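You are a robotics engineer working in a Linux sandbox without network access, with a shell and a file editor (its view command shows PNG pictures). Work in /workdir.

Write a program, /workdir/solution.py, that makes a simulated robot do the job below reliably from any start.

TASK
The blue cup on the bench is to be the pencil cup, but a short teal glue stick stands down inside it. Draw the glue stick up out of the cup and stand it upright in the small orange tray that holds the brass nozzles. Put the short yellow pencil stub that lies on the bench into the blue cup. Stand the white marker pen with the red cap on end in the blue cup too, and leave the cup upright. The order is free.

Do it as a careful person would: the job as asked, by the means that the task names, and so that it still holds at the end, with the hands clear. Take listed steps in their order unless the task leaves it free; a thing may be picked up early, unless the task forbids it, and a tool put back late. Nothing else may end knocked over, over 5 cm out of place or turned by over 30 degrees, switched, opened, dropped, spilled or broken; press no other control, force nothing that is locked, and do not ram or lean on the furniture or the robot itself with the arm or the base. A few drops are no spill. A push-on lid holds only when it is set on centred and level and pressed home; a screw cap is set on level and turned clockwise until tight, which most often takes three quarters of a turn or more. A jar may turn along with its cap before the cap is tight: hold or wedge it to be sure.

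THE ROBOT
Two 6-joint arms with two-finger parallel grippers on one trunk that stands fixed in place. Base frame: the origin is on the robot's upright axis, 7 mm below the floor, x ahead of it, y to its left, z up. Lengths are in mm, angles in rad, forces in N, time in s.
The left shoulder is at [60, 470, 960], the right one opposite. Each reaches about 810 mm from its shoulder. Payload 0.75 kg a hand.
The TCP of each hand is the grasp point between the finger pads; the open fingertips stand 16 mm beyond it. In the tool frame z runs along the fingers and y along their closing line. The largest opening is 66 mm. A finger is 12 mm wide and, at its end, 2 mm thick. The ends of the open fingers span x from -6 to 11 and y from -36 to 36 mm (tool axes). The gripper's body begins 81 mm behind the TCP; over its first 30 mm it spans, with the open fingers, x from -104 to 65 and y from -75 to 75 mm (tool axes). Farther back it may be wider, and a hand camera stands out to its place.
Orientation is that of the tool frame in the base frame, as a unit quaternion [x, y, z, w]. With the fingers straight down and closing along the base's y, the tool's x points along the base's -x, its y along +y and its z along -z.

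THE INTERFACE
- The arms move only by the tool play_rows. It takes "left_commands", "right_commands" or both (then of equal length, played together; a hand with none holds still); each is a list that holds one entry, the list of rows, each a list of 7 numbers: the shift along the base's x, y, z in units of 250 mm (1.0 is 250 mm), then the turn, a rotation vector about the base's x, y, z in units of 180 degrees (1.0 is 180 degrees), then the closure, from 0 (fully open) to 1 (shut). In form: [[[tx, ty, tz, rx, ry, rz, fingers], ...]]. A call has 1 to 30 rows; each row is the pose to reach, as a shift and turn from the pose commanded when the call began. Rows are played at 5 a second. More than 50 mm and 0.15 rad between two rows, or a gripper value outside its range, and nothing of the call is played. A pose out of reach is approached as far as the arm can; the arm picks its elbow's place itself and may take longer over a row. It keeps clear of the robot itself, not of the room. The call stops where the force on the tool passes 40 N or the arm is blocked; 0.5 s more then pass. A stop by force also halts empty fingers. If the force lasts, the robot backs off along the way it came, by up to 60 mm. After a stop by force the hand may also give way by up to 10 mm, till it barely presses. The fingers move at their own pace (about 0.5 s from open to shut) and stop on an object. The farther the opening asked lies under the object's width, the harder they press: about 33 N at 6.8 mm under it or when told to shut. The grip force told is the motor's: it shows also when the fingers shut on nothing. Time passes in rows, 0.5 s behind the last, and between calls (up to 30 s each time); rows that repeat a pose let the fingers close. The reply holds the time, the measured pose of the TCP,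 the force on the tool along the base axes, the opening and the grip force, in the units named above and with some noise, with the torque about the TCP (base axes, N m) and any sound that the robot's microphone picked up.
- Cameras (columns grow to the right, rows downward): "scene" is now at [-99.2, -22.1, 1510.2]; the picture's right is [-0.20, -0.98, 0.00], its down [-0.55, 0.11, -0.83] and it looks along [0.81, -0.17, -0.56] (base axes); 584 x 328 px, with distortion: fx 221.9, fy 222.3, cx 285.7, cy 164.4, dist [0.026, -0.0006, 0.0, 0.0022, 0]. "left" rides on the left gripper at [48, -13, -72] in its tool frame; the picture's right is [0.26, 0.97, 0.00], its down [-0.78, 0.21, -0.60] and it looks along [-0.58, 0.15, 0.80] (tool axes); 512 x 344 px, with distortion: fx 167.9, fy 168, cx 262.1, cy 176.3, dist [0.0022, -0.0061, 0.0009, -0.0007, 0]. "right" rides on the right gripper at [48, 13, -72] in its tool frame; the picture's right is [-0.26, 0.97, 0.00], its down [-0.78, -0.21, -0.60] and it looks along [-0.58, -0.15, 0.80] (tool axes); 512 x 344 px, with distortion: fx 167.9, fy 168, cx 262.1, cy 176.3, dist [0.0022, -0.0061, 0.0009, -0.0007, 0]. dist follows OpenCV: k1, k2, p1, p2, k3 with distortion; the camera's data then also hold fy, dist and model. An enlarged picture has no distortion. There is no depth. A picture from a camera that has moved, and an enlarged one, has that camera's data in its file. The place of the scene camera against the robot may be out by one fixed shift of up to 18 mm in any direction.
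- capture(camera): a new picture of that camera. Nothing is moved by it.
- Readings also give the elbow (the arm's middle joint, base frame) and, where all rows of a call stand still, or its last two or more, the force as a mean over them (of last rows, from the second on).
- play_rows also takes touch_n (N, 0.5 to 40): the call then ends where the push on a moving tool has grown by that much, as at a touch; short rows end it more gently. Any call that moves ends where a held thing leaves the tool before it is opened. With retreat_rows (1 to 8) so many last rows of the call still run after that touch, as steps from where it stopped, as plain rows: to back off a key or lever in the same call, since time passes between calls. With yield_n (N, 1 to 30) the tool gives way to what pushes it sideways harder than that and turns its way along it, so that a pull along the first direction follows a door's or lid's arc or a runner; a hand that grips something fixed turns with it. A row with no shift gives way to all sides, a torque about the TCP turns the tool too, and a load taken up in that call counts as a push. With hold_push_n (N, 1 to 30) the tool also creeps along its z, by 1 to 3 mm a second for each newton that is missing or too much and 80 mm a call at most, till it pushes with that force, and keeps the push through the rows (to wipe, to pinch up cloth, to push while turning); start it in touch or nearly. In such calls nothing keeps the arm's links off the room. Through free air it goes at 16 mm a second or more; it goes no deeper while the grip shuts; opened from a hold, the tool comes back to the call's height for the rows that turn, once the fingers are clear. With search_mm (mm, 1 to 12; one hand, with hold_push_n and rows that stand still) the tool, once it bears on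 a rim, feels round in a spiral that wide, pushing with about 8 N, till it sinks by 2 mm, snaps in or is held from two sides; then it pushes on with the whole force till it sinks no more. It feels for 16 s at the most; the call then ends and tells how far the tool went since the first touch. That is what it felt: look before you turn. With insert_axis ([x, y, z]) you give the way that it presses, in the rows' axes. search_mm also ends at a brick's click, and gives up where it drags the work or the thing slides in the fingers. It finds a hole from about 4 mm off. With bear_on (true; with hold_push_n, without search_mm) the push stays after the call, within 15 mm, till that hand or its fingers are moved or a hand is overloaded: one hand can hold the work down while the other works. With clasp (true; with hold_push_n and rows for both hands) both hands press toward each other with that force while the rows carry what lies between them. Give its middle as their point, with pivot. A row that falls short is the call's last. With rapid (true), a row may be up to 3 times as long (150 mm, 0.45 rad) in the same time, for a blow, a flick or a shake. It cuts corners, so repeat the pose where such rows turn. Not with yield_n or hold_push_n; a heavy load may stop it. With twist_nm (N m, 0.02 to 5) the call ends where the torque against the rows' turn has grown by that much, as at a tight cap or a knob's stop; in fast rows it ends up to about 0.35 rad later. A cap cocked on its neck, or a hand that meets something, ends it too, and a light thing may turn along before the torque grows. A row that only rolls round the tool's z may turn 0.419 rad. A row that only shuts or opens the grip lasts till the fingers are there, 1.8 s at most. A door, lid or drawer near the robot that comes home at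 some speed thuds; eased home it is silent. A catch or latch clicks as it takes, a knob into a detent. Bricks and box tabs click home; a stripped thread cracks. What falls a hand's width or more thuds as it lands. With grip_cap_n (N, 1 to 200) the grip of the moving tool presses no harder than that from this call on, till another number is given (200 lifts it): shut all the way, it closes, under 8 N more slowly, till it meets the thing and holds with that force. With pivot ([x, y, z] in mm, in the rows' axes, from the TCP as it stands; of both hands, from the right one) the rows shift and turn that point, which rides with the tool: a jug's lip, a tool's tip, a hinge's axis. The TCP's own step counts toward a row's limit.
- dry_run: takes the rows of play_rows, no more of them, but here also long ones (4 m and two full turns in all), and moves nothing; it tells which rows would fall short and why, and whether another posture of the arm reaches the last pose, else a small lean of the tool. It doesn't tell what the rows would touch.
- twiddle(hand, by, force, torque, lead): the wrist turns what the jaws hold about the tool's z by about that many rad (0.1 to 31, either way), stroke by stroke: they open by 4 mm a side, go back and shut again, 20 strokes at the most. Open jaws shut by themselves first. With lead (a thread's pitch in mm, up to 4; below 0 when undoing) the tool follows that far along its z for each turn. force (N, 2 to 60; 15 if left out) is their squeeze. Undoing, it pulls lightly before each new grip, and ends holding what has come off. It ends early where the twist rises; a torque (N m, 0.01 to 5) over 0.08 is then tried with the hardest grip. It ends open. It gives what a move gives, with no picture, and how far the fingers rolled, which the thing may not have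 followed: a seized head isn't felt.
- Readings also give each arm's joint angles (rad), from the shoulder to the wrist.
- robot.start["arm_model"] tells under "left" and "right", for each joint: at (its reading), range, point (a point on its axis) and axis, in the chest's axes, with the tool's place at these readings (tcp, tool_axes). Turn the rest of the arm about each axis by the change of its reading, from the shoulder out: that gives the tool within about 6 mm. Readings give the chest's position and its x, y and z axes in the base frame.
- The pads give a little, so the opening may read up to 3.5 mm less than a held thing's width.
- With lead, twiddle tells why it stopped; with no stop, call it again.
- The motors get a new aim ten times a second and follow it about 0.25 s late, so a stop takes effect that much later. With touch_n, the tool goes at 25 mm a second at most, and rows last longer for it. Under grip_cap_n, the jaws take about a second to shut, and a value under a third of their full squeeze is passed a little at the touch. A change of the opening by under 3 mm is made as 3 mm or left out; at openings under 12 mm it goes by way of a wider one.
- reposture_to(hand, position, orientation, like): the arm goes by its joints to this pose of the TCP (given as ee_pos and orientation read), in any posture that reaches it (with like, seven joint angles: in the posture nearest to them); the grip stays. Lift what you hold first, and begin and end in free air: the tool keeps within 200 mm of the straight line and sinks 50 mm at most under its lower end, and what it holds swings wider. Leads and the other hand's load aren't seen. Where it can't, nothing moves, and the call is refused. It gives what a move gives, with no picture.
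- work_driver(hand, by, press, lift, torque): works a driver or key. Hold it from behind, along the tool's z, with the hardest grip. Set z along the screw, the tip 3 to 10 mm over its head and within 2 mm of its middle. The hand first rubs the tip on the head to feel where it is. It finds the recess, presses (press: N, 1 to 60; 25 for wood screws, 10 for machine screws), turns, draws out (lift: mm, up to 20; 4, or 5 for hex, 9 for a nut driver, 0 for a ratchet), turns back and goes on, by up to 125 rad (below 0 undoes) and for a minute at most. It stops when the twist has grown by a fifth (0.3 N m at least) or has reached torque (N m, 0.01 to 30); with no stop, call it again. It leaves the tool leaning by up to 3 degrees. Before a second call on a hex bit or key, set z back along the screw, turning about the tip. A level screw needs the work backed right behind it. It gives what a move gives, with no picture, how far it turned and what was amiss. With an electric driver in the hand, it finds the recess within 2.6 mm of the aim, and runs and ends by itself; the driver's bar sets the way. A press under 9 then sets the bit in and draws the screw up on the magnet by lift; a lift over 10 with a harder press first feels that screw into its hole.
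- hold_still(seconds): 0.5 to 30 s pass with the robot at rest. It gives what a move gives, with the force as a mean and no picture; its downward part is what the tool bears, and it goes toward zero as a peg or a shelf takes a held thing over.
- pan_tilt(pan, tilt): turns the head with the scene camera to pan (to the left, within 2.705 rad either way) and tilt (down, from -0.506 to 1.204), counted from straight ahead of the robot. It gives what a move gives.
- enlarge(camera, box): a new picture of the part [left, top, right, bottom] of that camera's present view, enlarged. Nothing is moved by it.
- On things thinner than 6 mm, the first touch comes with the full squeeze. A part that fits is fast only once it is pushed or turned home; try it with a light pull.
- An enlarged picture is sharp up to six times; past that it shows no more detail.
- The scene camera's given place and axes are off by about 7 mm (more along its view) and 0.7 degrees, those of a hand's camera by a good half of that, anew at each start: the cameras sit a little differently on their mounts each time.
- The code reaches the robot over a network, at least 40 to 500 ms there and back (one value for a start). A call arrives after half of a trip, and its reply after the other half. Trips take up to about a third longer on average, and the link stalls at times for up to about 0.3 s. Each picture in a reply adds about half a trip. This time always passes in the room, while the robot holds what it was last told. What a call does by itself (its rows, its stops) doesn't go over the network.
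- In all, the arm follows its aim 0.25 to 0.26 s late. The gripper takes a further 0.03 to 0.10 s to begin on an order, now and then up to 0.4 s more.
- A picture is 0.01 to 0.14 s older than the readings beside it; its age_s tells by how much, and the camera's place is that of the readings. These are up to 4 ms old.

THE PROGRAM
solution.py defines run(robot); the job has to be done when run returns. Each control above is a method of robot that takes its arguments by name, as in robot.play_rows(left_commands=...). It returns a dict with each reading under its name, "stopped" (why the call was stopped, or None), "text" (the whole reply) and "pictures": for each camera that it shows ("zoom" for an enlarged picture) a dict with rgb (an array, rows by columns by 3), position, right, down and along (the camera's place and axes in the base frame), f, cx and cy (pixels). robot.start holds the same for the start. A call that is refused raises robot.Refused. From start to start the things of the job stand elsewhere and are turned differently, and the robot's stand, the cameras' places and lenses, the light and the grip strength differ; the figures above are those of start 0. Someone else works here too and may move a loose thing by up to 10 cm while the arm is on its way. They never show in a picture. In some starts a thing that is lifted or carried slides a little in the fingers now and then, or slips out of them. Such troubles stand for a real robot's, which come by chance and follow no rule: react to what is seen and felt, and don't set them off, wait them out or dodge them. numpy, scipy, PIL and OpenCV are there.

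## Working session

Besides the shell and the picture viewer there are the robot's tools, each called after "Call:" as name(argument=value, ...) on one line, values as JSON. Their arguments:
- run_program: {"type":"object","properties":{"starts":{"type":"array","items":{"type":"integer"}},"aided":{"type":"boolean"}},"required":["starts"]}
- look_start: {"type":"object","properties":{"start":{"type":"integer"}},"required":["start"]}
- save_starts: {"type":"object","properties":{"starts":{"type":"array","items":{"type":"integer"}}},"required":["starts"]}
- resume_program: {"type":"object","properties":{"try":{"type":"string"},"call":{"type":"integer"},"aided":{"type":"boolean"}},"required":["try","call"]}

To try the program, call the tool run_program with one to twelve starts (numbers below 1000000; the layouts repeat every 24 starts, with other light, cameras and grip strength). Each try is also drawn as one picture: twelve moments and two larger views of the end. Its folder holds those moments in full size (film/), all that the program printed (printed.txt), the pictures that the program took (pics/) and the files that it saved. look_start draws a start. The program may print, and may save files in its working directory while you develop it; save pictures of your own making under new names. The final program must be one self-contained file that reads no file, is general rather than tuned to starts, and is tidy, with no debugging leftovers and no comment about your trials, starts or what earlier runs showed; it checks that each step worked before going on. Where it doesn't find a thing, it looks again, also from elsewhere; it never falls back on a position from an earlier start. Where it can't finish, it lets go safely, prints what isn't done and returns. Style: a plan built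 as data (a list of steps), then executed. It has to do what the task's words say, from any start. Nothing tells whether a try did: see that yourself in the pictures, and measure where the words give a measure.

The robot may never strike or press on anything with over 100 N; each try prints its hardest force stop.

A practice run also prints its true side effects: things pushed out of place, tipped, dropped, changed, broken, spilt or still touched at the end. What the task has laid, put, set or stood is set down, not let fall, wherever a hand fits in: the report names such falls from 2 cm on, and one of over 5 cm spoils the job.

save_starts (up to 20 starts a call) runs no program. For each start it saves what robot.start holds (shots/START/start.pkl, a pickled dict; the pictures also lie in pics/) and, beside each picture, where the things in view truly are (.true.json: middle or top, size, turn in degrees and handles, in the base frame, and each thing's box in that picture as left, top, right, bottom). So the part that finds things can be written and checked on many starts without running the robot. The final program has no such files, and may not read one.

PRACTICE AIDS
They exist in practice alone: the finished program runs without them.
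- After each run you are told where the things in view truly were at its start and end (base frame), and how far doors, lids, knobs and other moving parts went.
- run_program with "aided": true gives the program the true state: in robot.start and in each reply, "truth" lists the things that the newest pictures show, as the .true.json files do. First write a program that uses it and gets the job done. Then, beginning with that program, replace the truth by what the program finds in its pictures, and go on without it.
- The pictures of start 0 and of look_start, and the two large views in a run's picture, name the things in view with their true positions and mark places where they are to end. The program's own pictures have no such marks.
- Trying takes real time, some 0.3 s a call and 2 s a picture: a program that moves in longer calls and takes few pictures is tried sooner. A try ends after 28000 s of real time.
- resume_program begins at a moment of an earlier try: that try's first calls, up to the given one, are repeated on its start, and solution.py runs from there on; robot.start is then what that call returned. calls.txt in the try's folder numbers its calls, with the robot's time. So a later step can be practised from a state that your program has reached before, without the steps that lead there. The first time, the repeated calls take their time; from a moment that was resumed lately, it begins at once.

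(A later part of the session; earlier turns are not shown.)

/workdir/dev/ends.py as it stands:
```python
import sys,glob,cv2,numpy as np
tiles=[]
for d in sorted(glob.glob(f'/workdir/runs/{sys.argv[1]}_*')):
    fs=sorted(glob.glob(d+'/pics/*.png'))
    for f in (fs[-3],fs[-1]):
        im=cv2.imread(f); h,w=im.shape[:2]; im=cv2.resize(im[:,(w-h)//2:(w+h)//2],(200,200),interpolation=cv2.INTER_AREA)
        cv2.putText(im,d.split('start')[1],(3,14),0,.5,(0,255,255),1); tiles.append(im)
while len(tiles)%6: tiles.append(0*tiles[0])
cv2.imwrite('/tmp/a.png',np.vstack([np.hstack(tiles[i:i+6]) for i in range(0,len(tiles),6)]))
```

Call:
run_program(starts=[1104,1105,1106,1107,1108,1109,1110,1111,1112,1113,1114,1115])

```text
start 1104: the program ran to its end; ended at 338 s after 188 calls; force stops 0; side effects: none; picture: runs/050_start1104/film.png
truly, at the start (base frame, mm): glue stick middle [531.0, 18.0, 925.0], turned -133.0 degrees; screw tray top [539.0, 292.0, 870.0], turned 125.0 degrees; carpenter pencil middle [502.0, 121.0, 871.0], turned -121.0 degrees; printed cup middle [531.0, 18.0, 905.0], turned -133.0 degrees; marker pen middle [629.0, -151.0, 876.0], turned 36.0 degrees; screw tray middle [539.0, 292.0, 880.0], turned 125.0 degrees; ball bearing middle [627.0, 107.0, 871.0], turned -133.0 degrees; ball bearing middle [656.0, 80.0, 871.0], turned -133.0 degrees
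truly, at the end (base frame, mm): glue stick middle [542.0, 259.0, 920.0], turned -133.0 degrees; screw tray top [540.0, 292.0, 870.0], turned 125.0 degrees; carpenter pencil middle [547.0, 4.0, 907.0], turned 47.0 degrees; printed cup middle [532.0, 18.0, 905.0], turned -133.0 degrees; marker pen middle [522.0, 30.0, 944.0], turned 81.0 degrees; screw tray middle [540.0, 292.0, 880.0], turned 125.0 degrees
truly, parts that move: press ram slides from 0 (shut) to 62 (open) mm: -0 at the start, -0 to -0 on the way, -0 at the end; press lever turns from 0 (shut) to 110 (open) degrees: -0 at the start, -0 to -0 on the way, -0 at the end
stand the marker pen in the cup: the marker pen slipped out of the fingers
stand the glue stick in the tray: done
put the pencil stub into the cup: done
stand the marker pen in the cup: done

start 1105: the program ran to its end; ended at 211 s after 167 calls; force stops 0; side effects: none; picture: runs/050_start1105/film.png
truly, at the start (base frame, mm): glue stick middle [525.0, -45.0, 915.0], turned -131.0 degrees; screw tray top [496.0, 184.0, 861.0], turned -123.0 degrees; carpenter pencil middle [398.0, 53.0, 861.0], turned -53.0 degrees; printed cup middle [525.0, -45.0, 896.0], turned -131.0 degrees; marker pen middle [646.0, -197.0, 867.0], turned 117.0 degrees; screw tray middle [496.0, 184.0, 870.0], turned -123.0 degrees
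truly, at the end (base frame, mm): glue stick middle [525.0, 198.0, 910.0], turned -26.0 degrees; screw tray top [496.0, 184.0, 861.0], turned -123.0 degrees; carpenter pencil middle [540.0, -32.0, 897.0], turned 127.0 degrees; printed cup middle [525.0, -45.0, 896.0], turned -131.0 degrees; marker pen middle [515.0, -53.0, 935.0], turned 167.0 degrees; brass nozzle middle [496.0, 199.0, 866.0], turned -133.0 degrees; brass nozzle middle [483.0, 178.0, 866.0], turned -133.0 degrees; screw tray middle [496.0, 184.0, 870.0], turned -123.0 degrees; press ram middle [695.0, 337.0, 1021.0], slid to -0.0 (shut 0.0, open 62.0)
truly, parts that move: press ram slides from 0 (shut) to 62 (open) mm: -0 at the start, -0 to -0 on the way, -0 at the end; press lever turns from 0 (shut) to 110 (open) degrees: -0 at the start, -0 to -0 on the way, -0 at the end
stand the glue stick in the tray: done
put the pencil stub into the cup: done
stand the marker pen in the cup: done

start 1106: the program ran to its end; ended at 274 s after 176 calls; force stops 0; side effects: none; picture: runs/050_start1106/film.png
truly, at the start (base frame, mm): glue stick middle [536.0, 27.0, 909.0], turned -132.0 degrees; screw tray top [479.0, 129.0, 855.0], turned -22.0 degrees; carpenter pencil middle [409.0, 172.0, 855.0], turned 140.0 degrees; printed cup middle [536.0, 27.0, 889.0], turned -132.0 degrees; marker pen middle [542.0, -167.0, 861.0], turned 175.0 degrees; screw tray middle [479.0, 129.0, 864.0], turned -22.0 degrees; ball bearing middle [631.0, 116.0, 855.0], turned -132.0 degrees
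truly, at the end (base frame, mm): glue stick middle [462.0, 152.0, 904.0], turned -94.0 degrees; screw tray top [479.0, 129.0, 855.0], turned -22.0 degrees; carpenter pencil middle [551.0, 9.0, 892.0], turned -136.0 degrees; printed cup middle [538.0, 25.0, 889.0], turned -134.0 degrees; marker pen middle [530.0, 35.0, 928.0], turned 125.0 degrees
truly, parts that move: press ram slides from 0 (shut) to 62 (open) mm: -0 at the start, -0 to -0 on the way, -0 at the end; press lever turns from 0 (shut) to 110 (open) degrees: -0 at the start, -0 to -0 on the way, -0 at the end
put the pencil stub into the cup: the pencil stub is not where it was
stand the glue stick in the tray: done
put the pencil stub into the cup: done
stand the marker pen in the cup: done

start 1107: the program ran to its end; ended at 299 s after 217 calls; force stops 0; side effects: none; picture: runs/050_start1107/film.png
truly, at the start (base frame, mm): glue stick middle [505.0, -32.0, 913.0], turned -137.0 degrees; screw tray top [480.0, 138.0, 858.0], turned 98.0 degrees; carpenter pencil middle [321.0, 11.0, 859.0], turned 19.0 degrees; printed cup middle [505.0, -32.0, 893.0], turned -137.0 degrees; marker pen middle [612.0, -243.0, 864.0], turned -166.0 degrees; screw tray middle [480.0, 138.0, 868.0], turned 98.0 degrees; ball bearing middle [606.0, 50.0, 859.0], turned -137.0 degrees
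truly, at the end (base frame, mm): glue stick middle [468.0, 107.0, 908.0], turned 145.0 degrees; screw tray top [481.0, 138.0, 858.0], turned 98.0 degrees; carpenter pencil middle [525.0, -18.0, 895.0], turned 124.0 degrees; printed cup middle [508.0, -29.0, 893.0], turned -137.0 degrees; marker pen middle [502.0, -34.0, 932.0], turned 165.0 degrees
truly, parts that move: press ram slides from 0 (shut) to 62 (open) mm: -0 at the start, -0 to -0 on the way, -0 at the end; press lever turns from 0 (shut) to 110 (open) degrees: -0 at the start, -0 to -0 on the way, -0 at the end
stand the marker pen in the cup: the marker pen slipped out of the fingers
stand the marker pen in the cup: the marker pen slipped out of the fingers
stand the glue stick in the tray: done
put the pencil stub into the cup: done
stand the marker pen in the cup: done

start 1108: the program ran to its end; ended at 260 s after 175 calls; force stops 0; side effects: none; picture: runs/050_start1108/film.png
truly, at the start (base frame, mm): glue stick middle [522.0, 30.0, 910.0], turned -134.0 degrees; screw tray top [522.0, 253.0, 856.0], turned -62.0 degrees; carpenter pencil middle [420.0, 27.0, 856.0], turned -56.0 degrees; printed cup middle [522.0, 30.0, 890.0], turned -134.0 degrees; marker pen middle [624.0, -216.0, 862.0], turned 166.0 degrees; screw tray middle [522.0, 253.0, 865.0], turned -62.0 degrees; ball bearing middle [620.0, 116.0, 856.0], turned -134.0 degrees
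truly, at the end (base frame, mm): glue stick middle [526.0, 284.0, 905.0], turned -147.0 degrees; screw tray top [522.0, 253.0, 856.0], turned -62.0 degrees; carpenter pencil middle [541.0, 17.0, 892.0], turned 48.0 degrees; printed cup middle [525.0, 29.0, 890.0], turned -133.0 degrees; marker pen middle [515.0, 36.0, 929.0], turned 48.0 degrees; screw tray middle [522.0, 253.0, 865.0], turned -62.0 degrees; brass nozzle middle [521.0, 239.0, 861.0], turned -72.0 degrees
truly, parts that move: press ram slides from 0 (shut) to 62 (open) mm: -0 at the start, -0 to -0 on the way, -0 at the end; press lever turns from 0 (shut) to 110 (open) degrees: -0 at the start, -0 to -0 on the way, -0 at the end
put the pencil stub into the cup: the pencil stub is not where it was
stand the glue stick in the tray: done
put the pencil stub into the cup: done
stand the marker pen in the cup: done

start 1109: the program ran to its end; ended at 268 s after 169 calls; force stops 0; side effects: none; picture: runs/050_start1109/film.png
truly, at the start (base frame, mm): glue stick middle [551.0, 20.0, 919.0], turned -95.0 degrees; screw tray top [408.0, 248.0, 864.0], turned -78.0 degrees; carpenter pencil middle [385.0, 143.0, 865.0], turned -10.0 degrees; printed cup middle [551.0, 20.0, 899.0], turned -95.0 degrees; marker pen middle [638.0, -82.0, 870.0], turned -33.0 degrees; brass nozzle middle [403.0, 234.0, 869.0], turned -88.0 degrees; brass nozzle middle [398.0, 259.0, 869.0], turned -88.0 degrees; screw tray middle [408.0, 248.0, 874.0], turned -78.0 degrees; press ram middle [468.0, 429.0, 1024.0], slid to -0.0 (shut 0.0, open 62.0); press lever middle [509.0, 468.0, 1121.0], turned to -0.0 degrees (shut 0.0, open 110.0); sanding block middle [547.0, 301.0, 876.0],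 turned -95.0 degrees; ball bearing middle [573.0, 148.0, 865.0], turned -95.0 degrees; printed wheel middle [589.0, 217.0, 867.0], turned -95.0 degrees; ball bearing middle [613.0, 145.0, 865.0], turned -95.0 degrees; cleaning cloth middle [296.0, 295.0, 727.0], its own corners [[300.0, 408.0, 648.0], [281.0, 181.0, 656.0], [294.0, 188.0, 656.0], [306.0, 414.0, 663.0]], 9% lying open
truly, at the end (base frame, mm): glue stick middle [419.0, 278.0, 914.0], turned 49.0 degrees; screw tray top [408.0, 248.0, 864.0], turned -78.0 degrees; carpenter pencil middle [567.0, 6.0, 901.0], turned 48.0 degrees; printed cup middle [553.0, 19.0, 899.0], turned -96.0 degrees; marker pen middle [540.0, 28.0, 938.0], turned 10.0 degrees; press ram middle [468.0, 429.0, 1024.0], slid to -0.0 (shut 0.0, open 62.0); press lever middle [509.0, 468.0, 1121.0], turned to -0.0 degrees (shut 0.0, open 110.0); screw tray middle [408.0, 248.0, 874.0], turned -78.0 degrees; sanding block middle [547.0, 301.0, 876.0], turned -95.0 degrees; cleaning cloth middle [296.0, 295.0, 727.0], its own corners [[300.0, 408.0, 648.0], [281.0, 181.0, 656.0], [294.0, 188.0, 656.0], [306.0, 414.0, 663.0]], 9% lying open; steel cup middle [638.0, 414.0, 891.0], turned -95.0 degrees
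truly, parts that move: press ram slides from 0 (shut) to 62 (open) mm: -0 at the start, -0 to -0 on the way, -0 at the end; press lever turns from 0 (shut) to 110 (open) degrees: -0 at the start, -0 to -0 on the way, -0 at the end
stand the glue stick in the tray: done
put the pencil stub into the cup: done
stand the marker pen in the cup: done

start 1110: the program ran to its end; ended at 296 s after 198 calls; force stops 0; side effects: none; picture: runs/050_start1110/film.png
truly, at the start (base frame, mm): glue stick middle [547.0, 23.0, 927.0], turned -129.0 degrees; screw tray top [538.0, 267.0, 872.0], turned 63.0 degrees; carpenter pencil middle [433.0, 115.0, 873.0], turned -136.0 degrees; printed cup middle [547.0, 23.0, 907.0], turned -129.0 degrees; marker pen middle [567.0, -138.0, 878.0], turned 117.0 degrees; screw tray middle [538.0, 267.0, 882.0], turned 63.0 degrees; ball bearing middle [638.0, 117.0, 873.0], turned -129.0 degrees
truly, at the end (base frame, mm): glue stick middle [511.0, 251.0, 922.0], turned -156.0 degrees; carpenter pencil middle [555.0, 11.0, 908.0], turned 31.0 degrees; printed cup middle [548.0, 26.0, 907.0], turned -130.0 degrees; marker pen middle [544.0, 43.0, 946.0], turned 29.0 degrees; screw tray middle [539.0, 267.0, 882.0], turned 63.0 degrees; brass nozzle middle [540.0, 252.0, 878.0], turned 53.0 degrees; press ram middle [709.0, 408.0, 1032.0], slid to -0.0 (shut 0.0, open 62.0)
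truly, parts that move: press ram slides from 0 (shut) to 62 (open) mm: -0 at the start, -0 to -0 on the way, -0 at the end; press lever turns from 0 (shut) to 110 (open) degrees: -0 at the start, -0 to -0 on the way, -0 at the end
stand the glue stick in the tray: the glue stick doesn't reach the floor of the tray
put the pencil stub into the cup: the pencil stub is not where it was
stand the glue stick in the tray: done
put the pencil stub into the cup: done
stand the marker pen in the cup: done

start 1111: the program ran to its end; ended at 279 s after 177 calls; force stops 0; side effects: none; picture: runs/050_start1111/film.png
truly, at the start (base frame, mm): glue stick middle [541.0, 64.0, 926.0], turned -134.0 degrees; screw tray top [578.0, 307.0, 872.0], turned -125.0 degrees; carpenter pencil middle [478.0, 137.0, 872.0], turned -9.0 degrees; printed cup middle [541.0, 64.0, 906.0], turned -134.0 degrees; marker pen middle [485.0, 5.0, 878.0], turned -33.0 degrees; screw tray middle [578.0, 307.0, 881.0], turned -125.0 degrees; ball bearing middle [639.0, 151.0, 872.0], turned -134.0 degrees
truly, at the end (base frame, mm): glue stick middle [607.0, 320.0, 921.0], turned -99.0 degrees; screw tray top [578.0, 307.0, 872.0], turned -125.0 degrees; carpenter pencil middle [561.0, 60.0, 908.0], turned -110.0 degrees; printed cup middle [543.0, 67.0, 906.0], turned -136.0 degrees; marker pen middle [532.0, 70.0, 945.0], turned 23.0 degrees; brass nozzle middle [565.0, 301.0, 877.0], turned -135.0 degrees; brass nozzle middle [579.0, 322.0, 877.0], turned -135.0 degrees; screw tray middle [578.0, 307.0, 881.0], turned -125.0 degrees
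truly, parts that move: press ram slides from 0 (shut) to 62 (open) mm: -0 at the start, -0 to -0 on the way, -0 at the end; press lever turns from 0 (shut) to 110 (open) degrees: -0 at the start, -0 to -0 on the way, -0 at the end
stand the marker pen in the cup: the marker pen is not where it was
stand the glue stick in the tray: done
put the pencil stub into the cup: done
stand the marker pen in the cup: done

start 1112: the program ran to its end; ended at 209 s after 161 calls; force stops 0; side effects: none; picture: runs/050_start1112/film.png
truly, at the start (base frame, mm): glue stick middle [504.0, -10.0, 926.0], turned -128.0 degrees; screw tray top [450.0, 192.0, 871.0], turned -85.0 degrees; carpenter pencil middle [454.0, -77.0, 872.0], turned 13.0 degrees; printed cup middle [504.0, -10.0, 906.0], turned -128.0 degrees; marker pen middle [511.0, -165.0, 878.0], turned 22.0 degrees; brass nozzle middle [444.0, 179.0, 876.0], turned -95.0 degrees; brass nozzle middle [442.0, 204.0, 876.0], turned -95.0 degrees; screw tray middle [450.0, 192.0, 881.0], turned -85.0 degrees; ball bearing middle [592.0, 86.0, 872.0], turned -128.0 degrees
truly, at the end (base frame, mm): glue stick middle [466.0, 221.0, 921.0], turned -74.0 degrees; screw tray top [450.0, 192.0, 871.0], turned -85.0 degrees; carpenter pencil middle [517.0, 4.0, 908.0], turned 137.0 degrees; printed cup middle [504.0, -9.0, 906.0], turned -127.0 degrees; marker pen middle [492.0, -15.0, 945.0], turned -13.0 degrees; press ram middle [657.0, 378.0, 1031.0], slid to -0.0 (shut 0.0, open 62.0); screw tray middle [450.0, 192.0, 881.0], turned -85.0 degrees; brass nozzle middle [444.0, 178.0, 877.0], turned -95.0 degrees; press lever middle [712.0, 389.0, 1129.0], turned to -0.0 degrees (shut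 0.0, open 110.0); cleaning cloth middle [439.0, 360.0, 734.0], its own corners [[504.0, 452.0, 656.0], [365.0, 272.0, 663.0], [379.0, 271.0, 664.0], [513.0, 454.0, 670.0]], 9% lying open
truly, parts that move: press ram slides from 0 (shut) to 62 (open) mm: -0 at the start, -0 to -0 on the way, -0 at the end; press lever turns from 0 (shut) to 110 (open) degrees: -0 at the start, -0 to -0 on the way, -0 at the end
stand the glue stick in the tray: done
put the pencil stub into the cup: done
stand the marker pen in the cup: done

start 1113: the program ran to its end; ended at 252 s after 191 calls; force stops 0; side effects: none; picture: runs/050_start1113/film.png
truly, at the start (base frame, mm): glue stick middle [550.0, 89.0, 919.0], turned -132.0 degrees; screw tray top [505.0, 237.0, 864.0], turned 130.0 degrees; carpenter pencil middle [439.0, 186.0, 865.0], turned 60.0 degrees; printed cup middle [550.0, 89.0, 899.0], turned -132.0 degrees; marker pen middle [595.0, -101.0, 870.0], turned -163.0 degrees; screw tray middle [505.0, 237.0, 874.0], turned 130.0 degrees; ball bearing middle [645.0, 178.0, 865.0], turned -132.0 degrees
truly, at the end (base frame, mm): glue stick middle [510.0, 206.0, 914.0], turned -106.0 degrees; screw tray top [505.0, 237.0, 864.0], turned 130.0 degrees; carpenter pencil middle [561.0, 73.0, 901.0], turned -144.0 degrees; printed cup middle [550.0, 89.0, 899.0], turned -133.0 degrees; marker pen middle [543.0, 100.0, 938.0], turned 74.0 degrees; brass nozzle middle [503.0, 252.0, 869.0], turned 120.0 degrees; screw tray middle [505.0, 237.0, 874.0], turned 130.0 degrees; brass nozzle middle [519.0, 232.0, 869.0], turned 120.0 degrees
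truly, parts that move: press ram slides from 0 (shut) to 62 (open) mm: -0 at the start, -0 to -0 on the way, -0 at the end; press lever turns from 0 (shut) to 110 (open) degrees: -0 at the start, -0 to -0 on the way, -0 at the end
stand the glue stick in the tray: the glue stick slid in the fingers
stand the glue stick in the tray: done
put the pencil stub into the cup: done
stand the marker pen in the cup: done

start 1114: the program ran to its end; ended at 209 s after 163 calls; force stops 0; side effects: none; picture: runs/050_start1114/film.png
truly, at the start (base frame, mm): glue stick middle [519.0, -11.0, 917.0], turned -136.0 degrees; screw tray top [579.0, 253.0, 862.0], turned 65.0 degrees; carpenter pencil middle [445.0, 42.0, 863.0], turned -143.0 degrees; printed cup middle [519.0, -11.0, 897.0], turned -136.0 degrees; marker pen middle [620.0, -133.0, 869.0], turned 42.0 degrees; screw tray middle [579.0, 253.0, 872.0], turned 65.0 degrees; ball bearing middle [620.0, 72.0, 863.0], turned -136.0 degrees; ball bearing middle [648.0, 43.0, 863.0], turned -136.0 degrees
truly, at the end (base frame, mm): glue stick middle [576.0, 284.0, 912.0], turned -146.0 degrees; screw tray top [579.0, 253.0, 862.0], turned 65.0 degrees; carpenter pencil middle [535.0, -26.0, 899.0], turned 47.0 degrees; printed cup middle [520.0, -12.0, 897.0], turned -136.0 degrees; marker pen middle [510.0, -2.0, 936.0], turned 11.0 degrees; screw tray middle [579.0, 253.0, 872.0], turned 65.0 degrees
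truly, parts that move: press ram slides from 0 (shut) to 62 (open) mm: -0 at the start, -0 to -0 on the way, -0 at the end; press lever turns from 0 (shut) to 110 (open) degrees: -0 at the start, -0 to -0 on the way, -0 at the end
stand the glue stick in the tray: done
put the pencil stub into the cup: done
stand the marker pen in the cup: done

start 1115: the program ran to its end; ended at 194 s after 158 calls; force stops 0; side effects: none; picture: runs/050_start1115/film.png
truly, at the start (base frame, mm): glue stick middle [519.0, -5.0, 910.0], turned -134.0 degrees; screw tray top [580.0, 292.0, 855.0], turned -159.0 degrees; carpenter pencil middle [467.0, 113.0, 856.0], turned 116.0 degrees; printed cup middle [519.0, -5.0, 890.0], turned -134.0 degrees; marker pen middle [609.0, -254.0, 861.0], turned 11.0 degrees; ball bearing middle [616.0, 82.0, 856.0], turned -134.0 degrees; screw tray middle [580.0, 292.0, 865.0], turned -159.0 degrees
truly, at the end (base frame, mm): glue stick middle [614.0, 286.0, 905.0], turned -64.0 degrees; screw tray top [580.0, 292.0, 855.0], turned -159.0 degrees; carpenter pencil middle [536.0, -19.0, 892.0], turned -137.0 degrees; printed cup middle [521.0, -6.0, 890.0], turned -133.0 degrees; marker pen middle [513.0, 3.0, 929.0], turned -6.0 degrees; screw tray middle [580.0, 292.0, 865.0], turned -159.0 degrees; brass nozzle middle [589.0, 304.0, 860.0], turned -169.0 degrees
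truly, parts that move: press ram slides from 0 (shut) to 62 (open) mm: -0 at the start, -0 to -0 on the way, -0 at the end; press lever turns from 0 (shut) to 110 (open) degrees: -0 at the start, -0 to -0 on the way, -0 at the end
stand the glue stick in the tray: done
put the pencil stub into the cup: done
stand the marker pen in the cup: done
```

```bash
cd /workdir && python3 dev/ends.py 050
```

```text
(no output)
```

View /tmp/a.png

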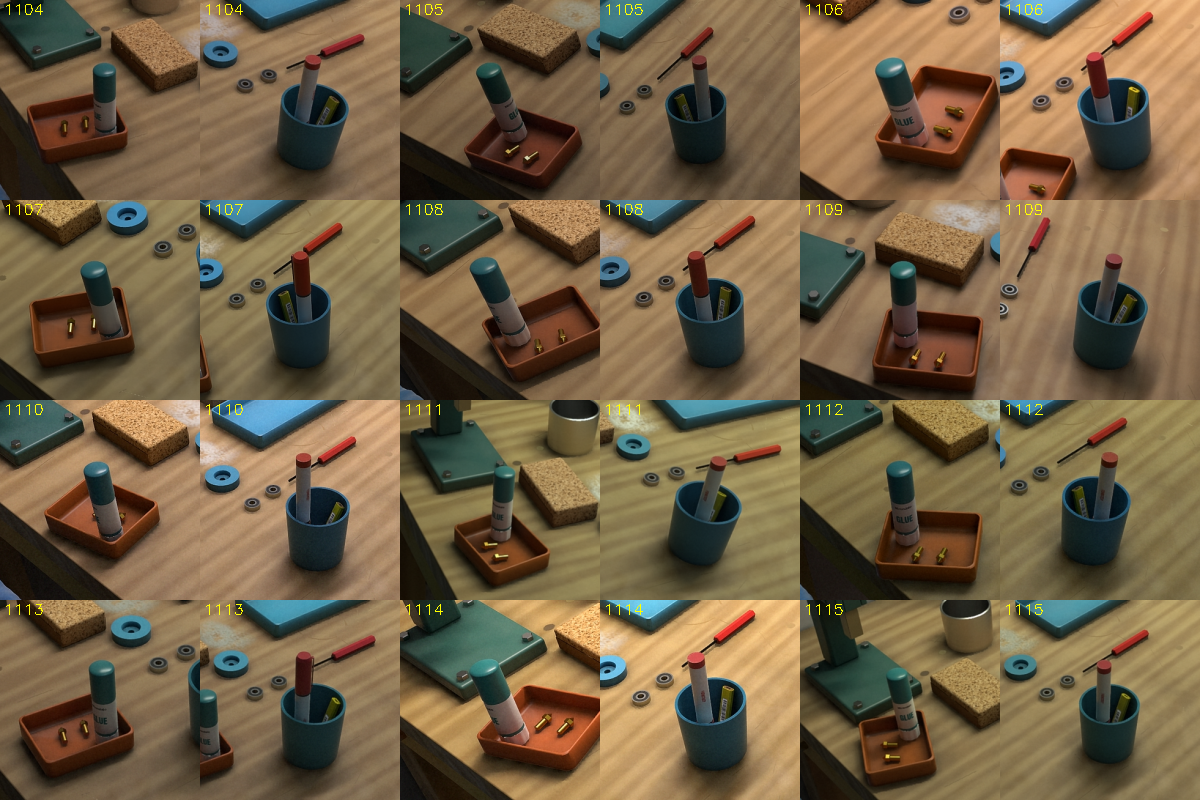

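```bash
cd /workdir && cmp solution.py /tmp/final_v5.py && python3 -m py_compile solution.py && echo same-and-compiles; grep -n -E "^(import|from) " solution.py; echo ---; grep -n -i -E "truth|trial|start ?[0-9]|earlier run|debug|imwrite|pickle|\bopen\(|np\.(load|save)|sleep" solution.py; echo --- prints; grep -n "print(" solution.py; echo --- events; for d in runs/049_* runs/050_*; do grep -v ": done" $d/printed.txt | sed "s|^|$(basename $d) |"; done; echo ---; tail -45 solution.py
```

```text
same-and-compiles
6:from contextlib import suppress
7:from copy import deepcopy
8:from dataclasses import dataclass
9:from functools import partial
10:from itertools import product
11:from typing import Callable
13:import cv2
14:import numpy as np
15:from scipy.spatial import KDTree
16:from scipy.spatial.transform import Rotation
---
736:            trials = [(self.fit(view, [other for other in things if other is not thing]), thing) for thing in things]
737:            fit, odd = max(trials, key=lambda trial: trial[0].merit())
1075:            trials = []
1081:                    trials.append((score, resting(centre + slide, level, posture)[0]))
1082:            found += sorted(trials, key=lambda trial: -trial[0])[:1]
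1083:        return sorted(found, key=lambda trial: -trial[0])
--- prints
1696:                print(f"{step.aim}: {setback}")
1718:            print(f"{step.aim}: " + ("done" if amiss[step] is None else f"NOT done, {amiss[step]}"))
--- events
049_start1092 put the pencil stub into the cup: the pencil stub is not where it was
049_start1096 stand the marker pen in the cup: the marker pen is not where it was
049_start1097 put the pencil stub into the cup: the pencil stub is not where it was
049_start1102 stand the glue stick in the tray: the glue stick slipped out of the fingers
049_start1102 stand the glue stick in the tray: the glue stick slid in the fingers
049_start1102 stand the marker pen in the cup: the right hand doesn't get to its place
050_start1104 stand the marker pen in the cup: the marker pen slipped out of the fingers
050_start1106 put the pencil stub into the cup: the pencil stub is not where it was
050_start1107 stand the marker pen in the cup: the marker pen slipped out of the fingers
050_start1107 stand the marker pen in the cup: the marker pen slipped out of the fingers
050_start1108 put the pencil stub into the cup: the pencil stub is not where it was
050_start1110 stand the glue stick in the tray: the glue stick doesn't reach the floor of the tray
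050_start1110 put the pencil stub into the cup: the pencil stub is not where it was
050_start1111 stand the marker pen in the cup: the marker pen is not where it was
050_start1113 stand the glue stick in the tray: the glue stick slid in the fingers
---
            if grasp is None:
                self.lay_in_the_open(rod, vessel)
                return
            self.pick(rod, grasp)
        self.place(step, self.holder(rod))

    def carry_out(self, step):
        """Work at a step until it is seen to hold. Returns what is amiss, or None."""
        amiss = Trouble("it wasn't seen to hold")
        for attempts_left in range(self.ATTEMPTS, -1, -1):
            try:
                if self.verify(step):
                    self.done.add(step)
                    return None
                if attempts_left:
                    self.attempt(step)
            except self.setbacks as setback:
                amiss = setback
                print(f"{step.aim}: {setback}")
                with suppress(*self.setbacks):
                    self.recover()
                if isinstance(setback, Missing):
                    break
        with suppress(*self.setbacks):
            self.put_back()
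        return amiss

    def execute(self, plan):
        """Do the steps, then see again to those whose rod stands out of its vessel and so may have been upset."""
        with suppress(*self.setbacks):
            self.survey([step.rod for step in plan])
        amiss = {step: self.carry_out(step) for step in plan}
        for step in plan:
            if amiss[step] is None and step.sticks_out:
                amiss[step] = self.carry_out(step)
        with suppress(*self.setbacks):
            self.park()
        for step in plan:
            if step.vessel not in self.world.berths:
                amiss[step] = f"the {step.vessel.name} isn't seen standing"
            print(f"{step.aim}: " + ("done" if amiss[step] is None else f"NOT done, {amiss[step]}"))


def run(robot):
    Job(robot).execute(PLAN)
```

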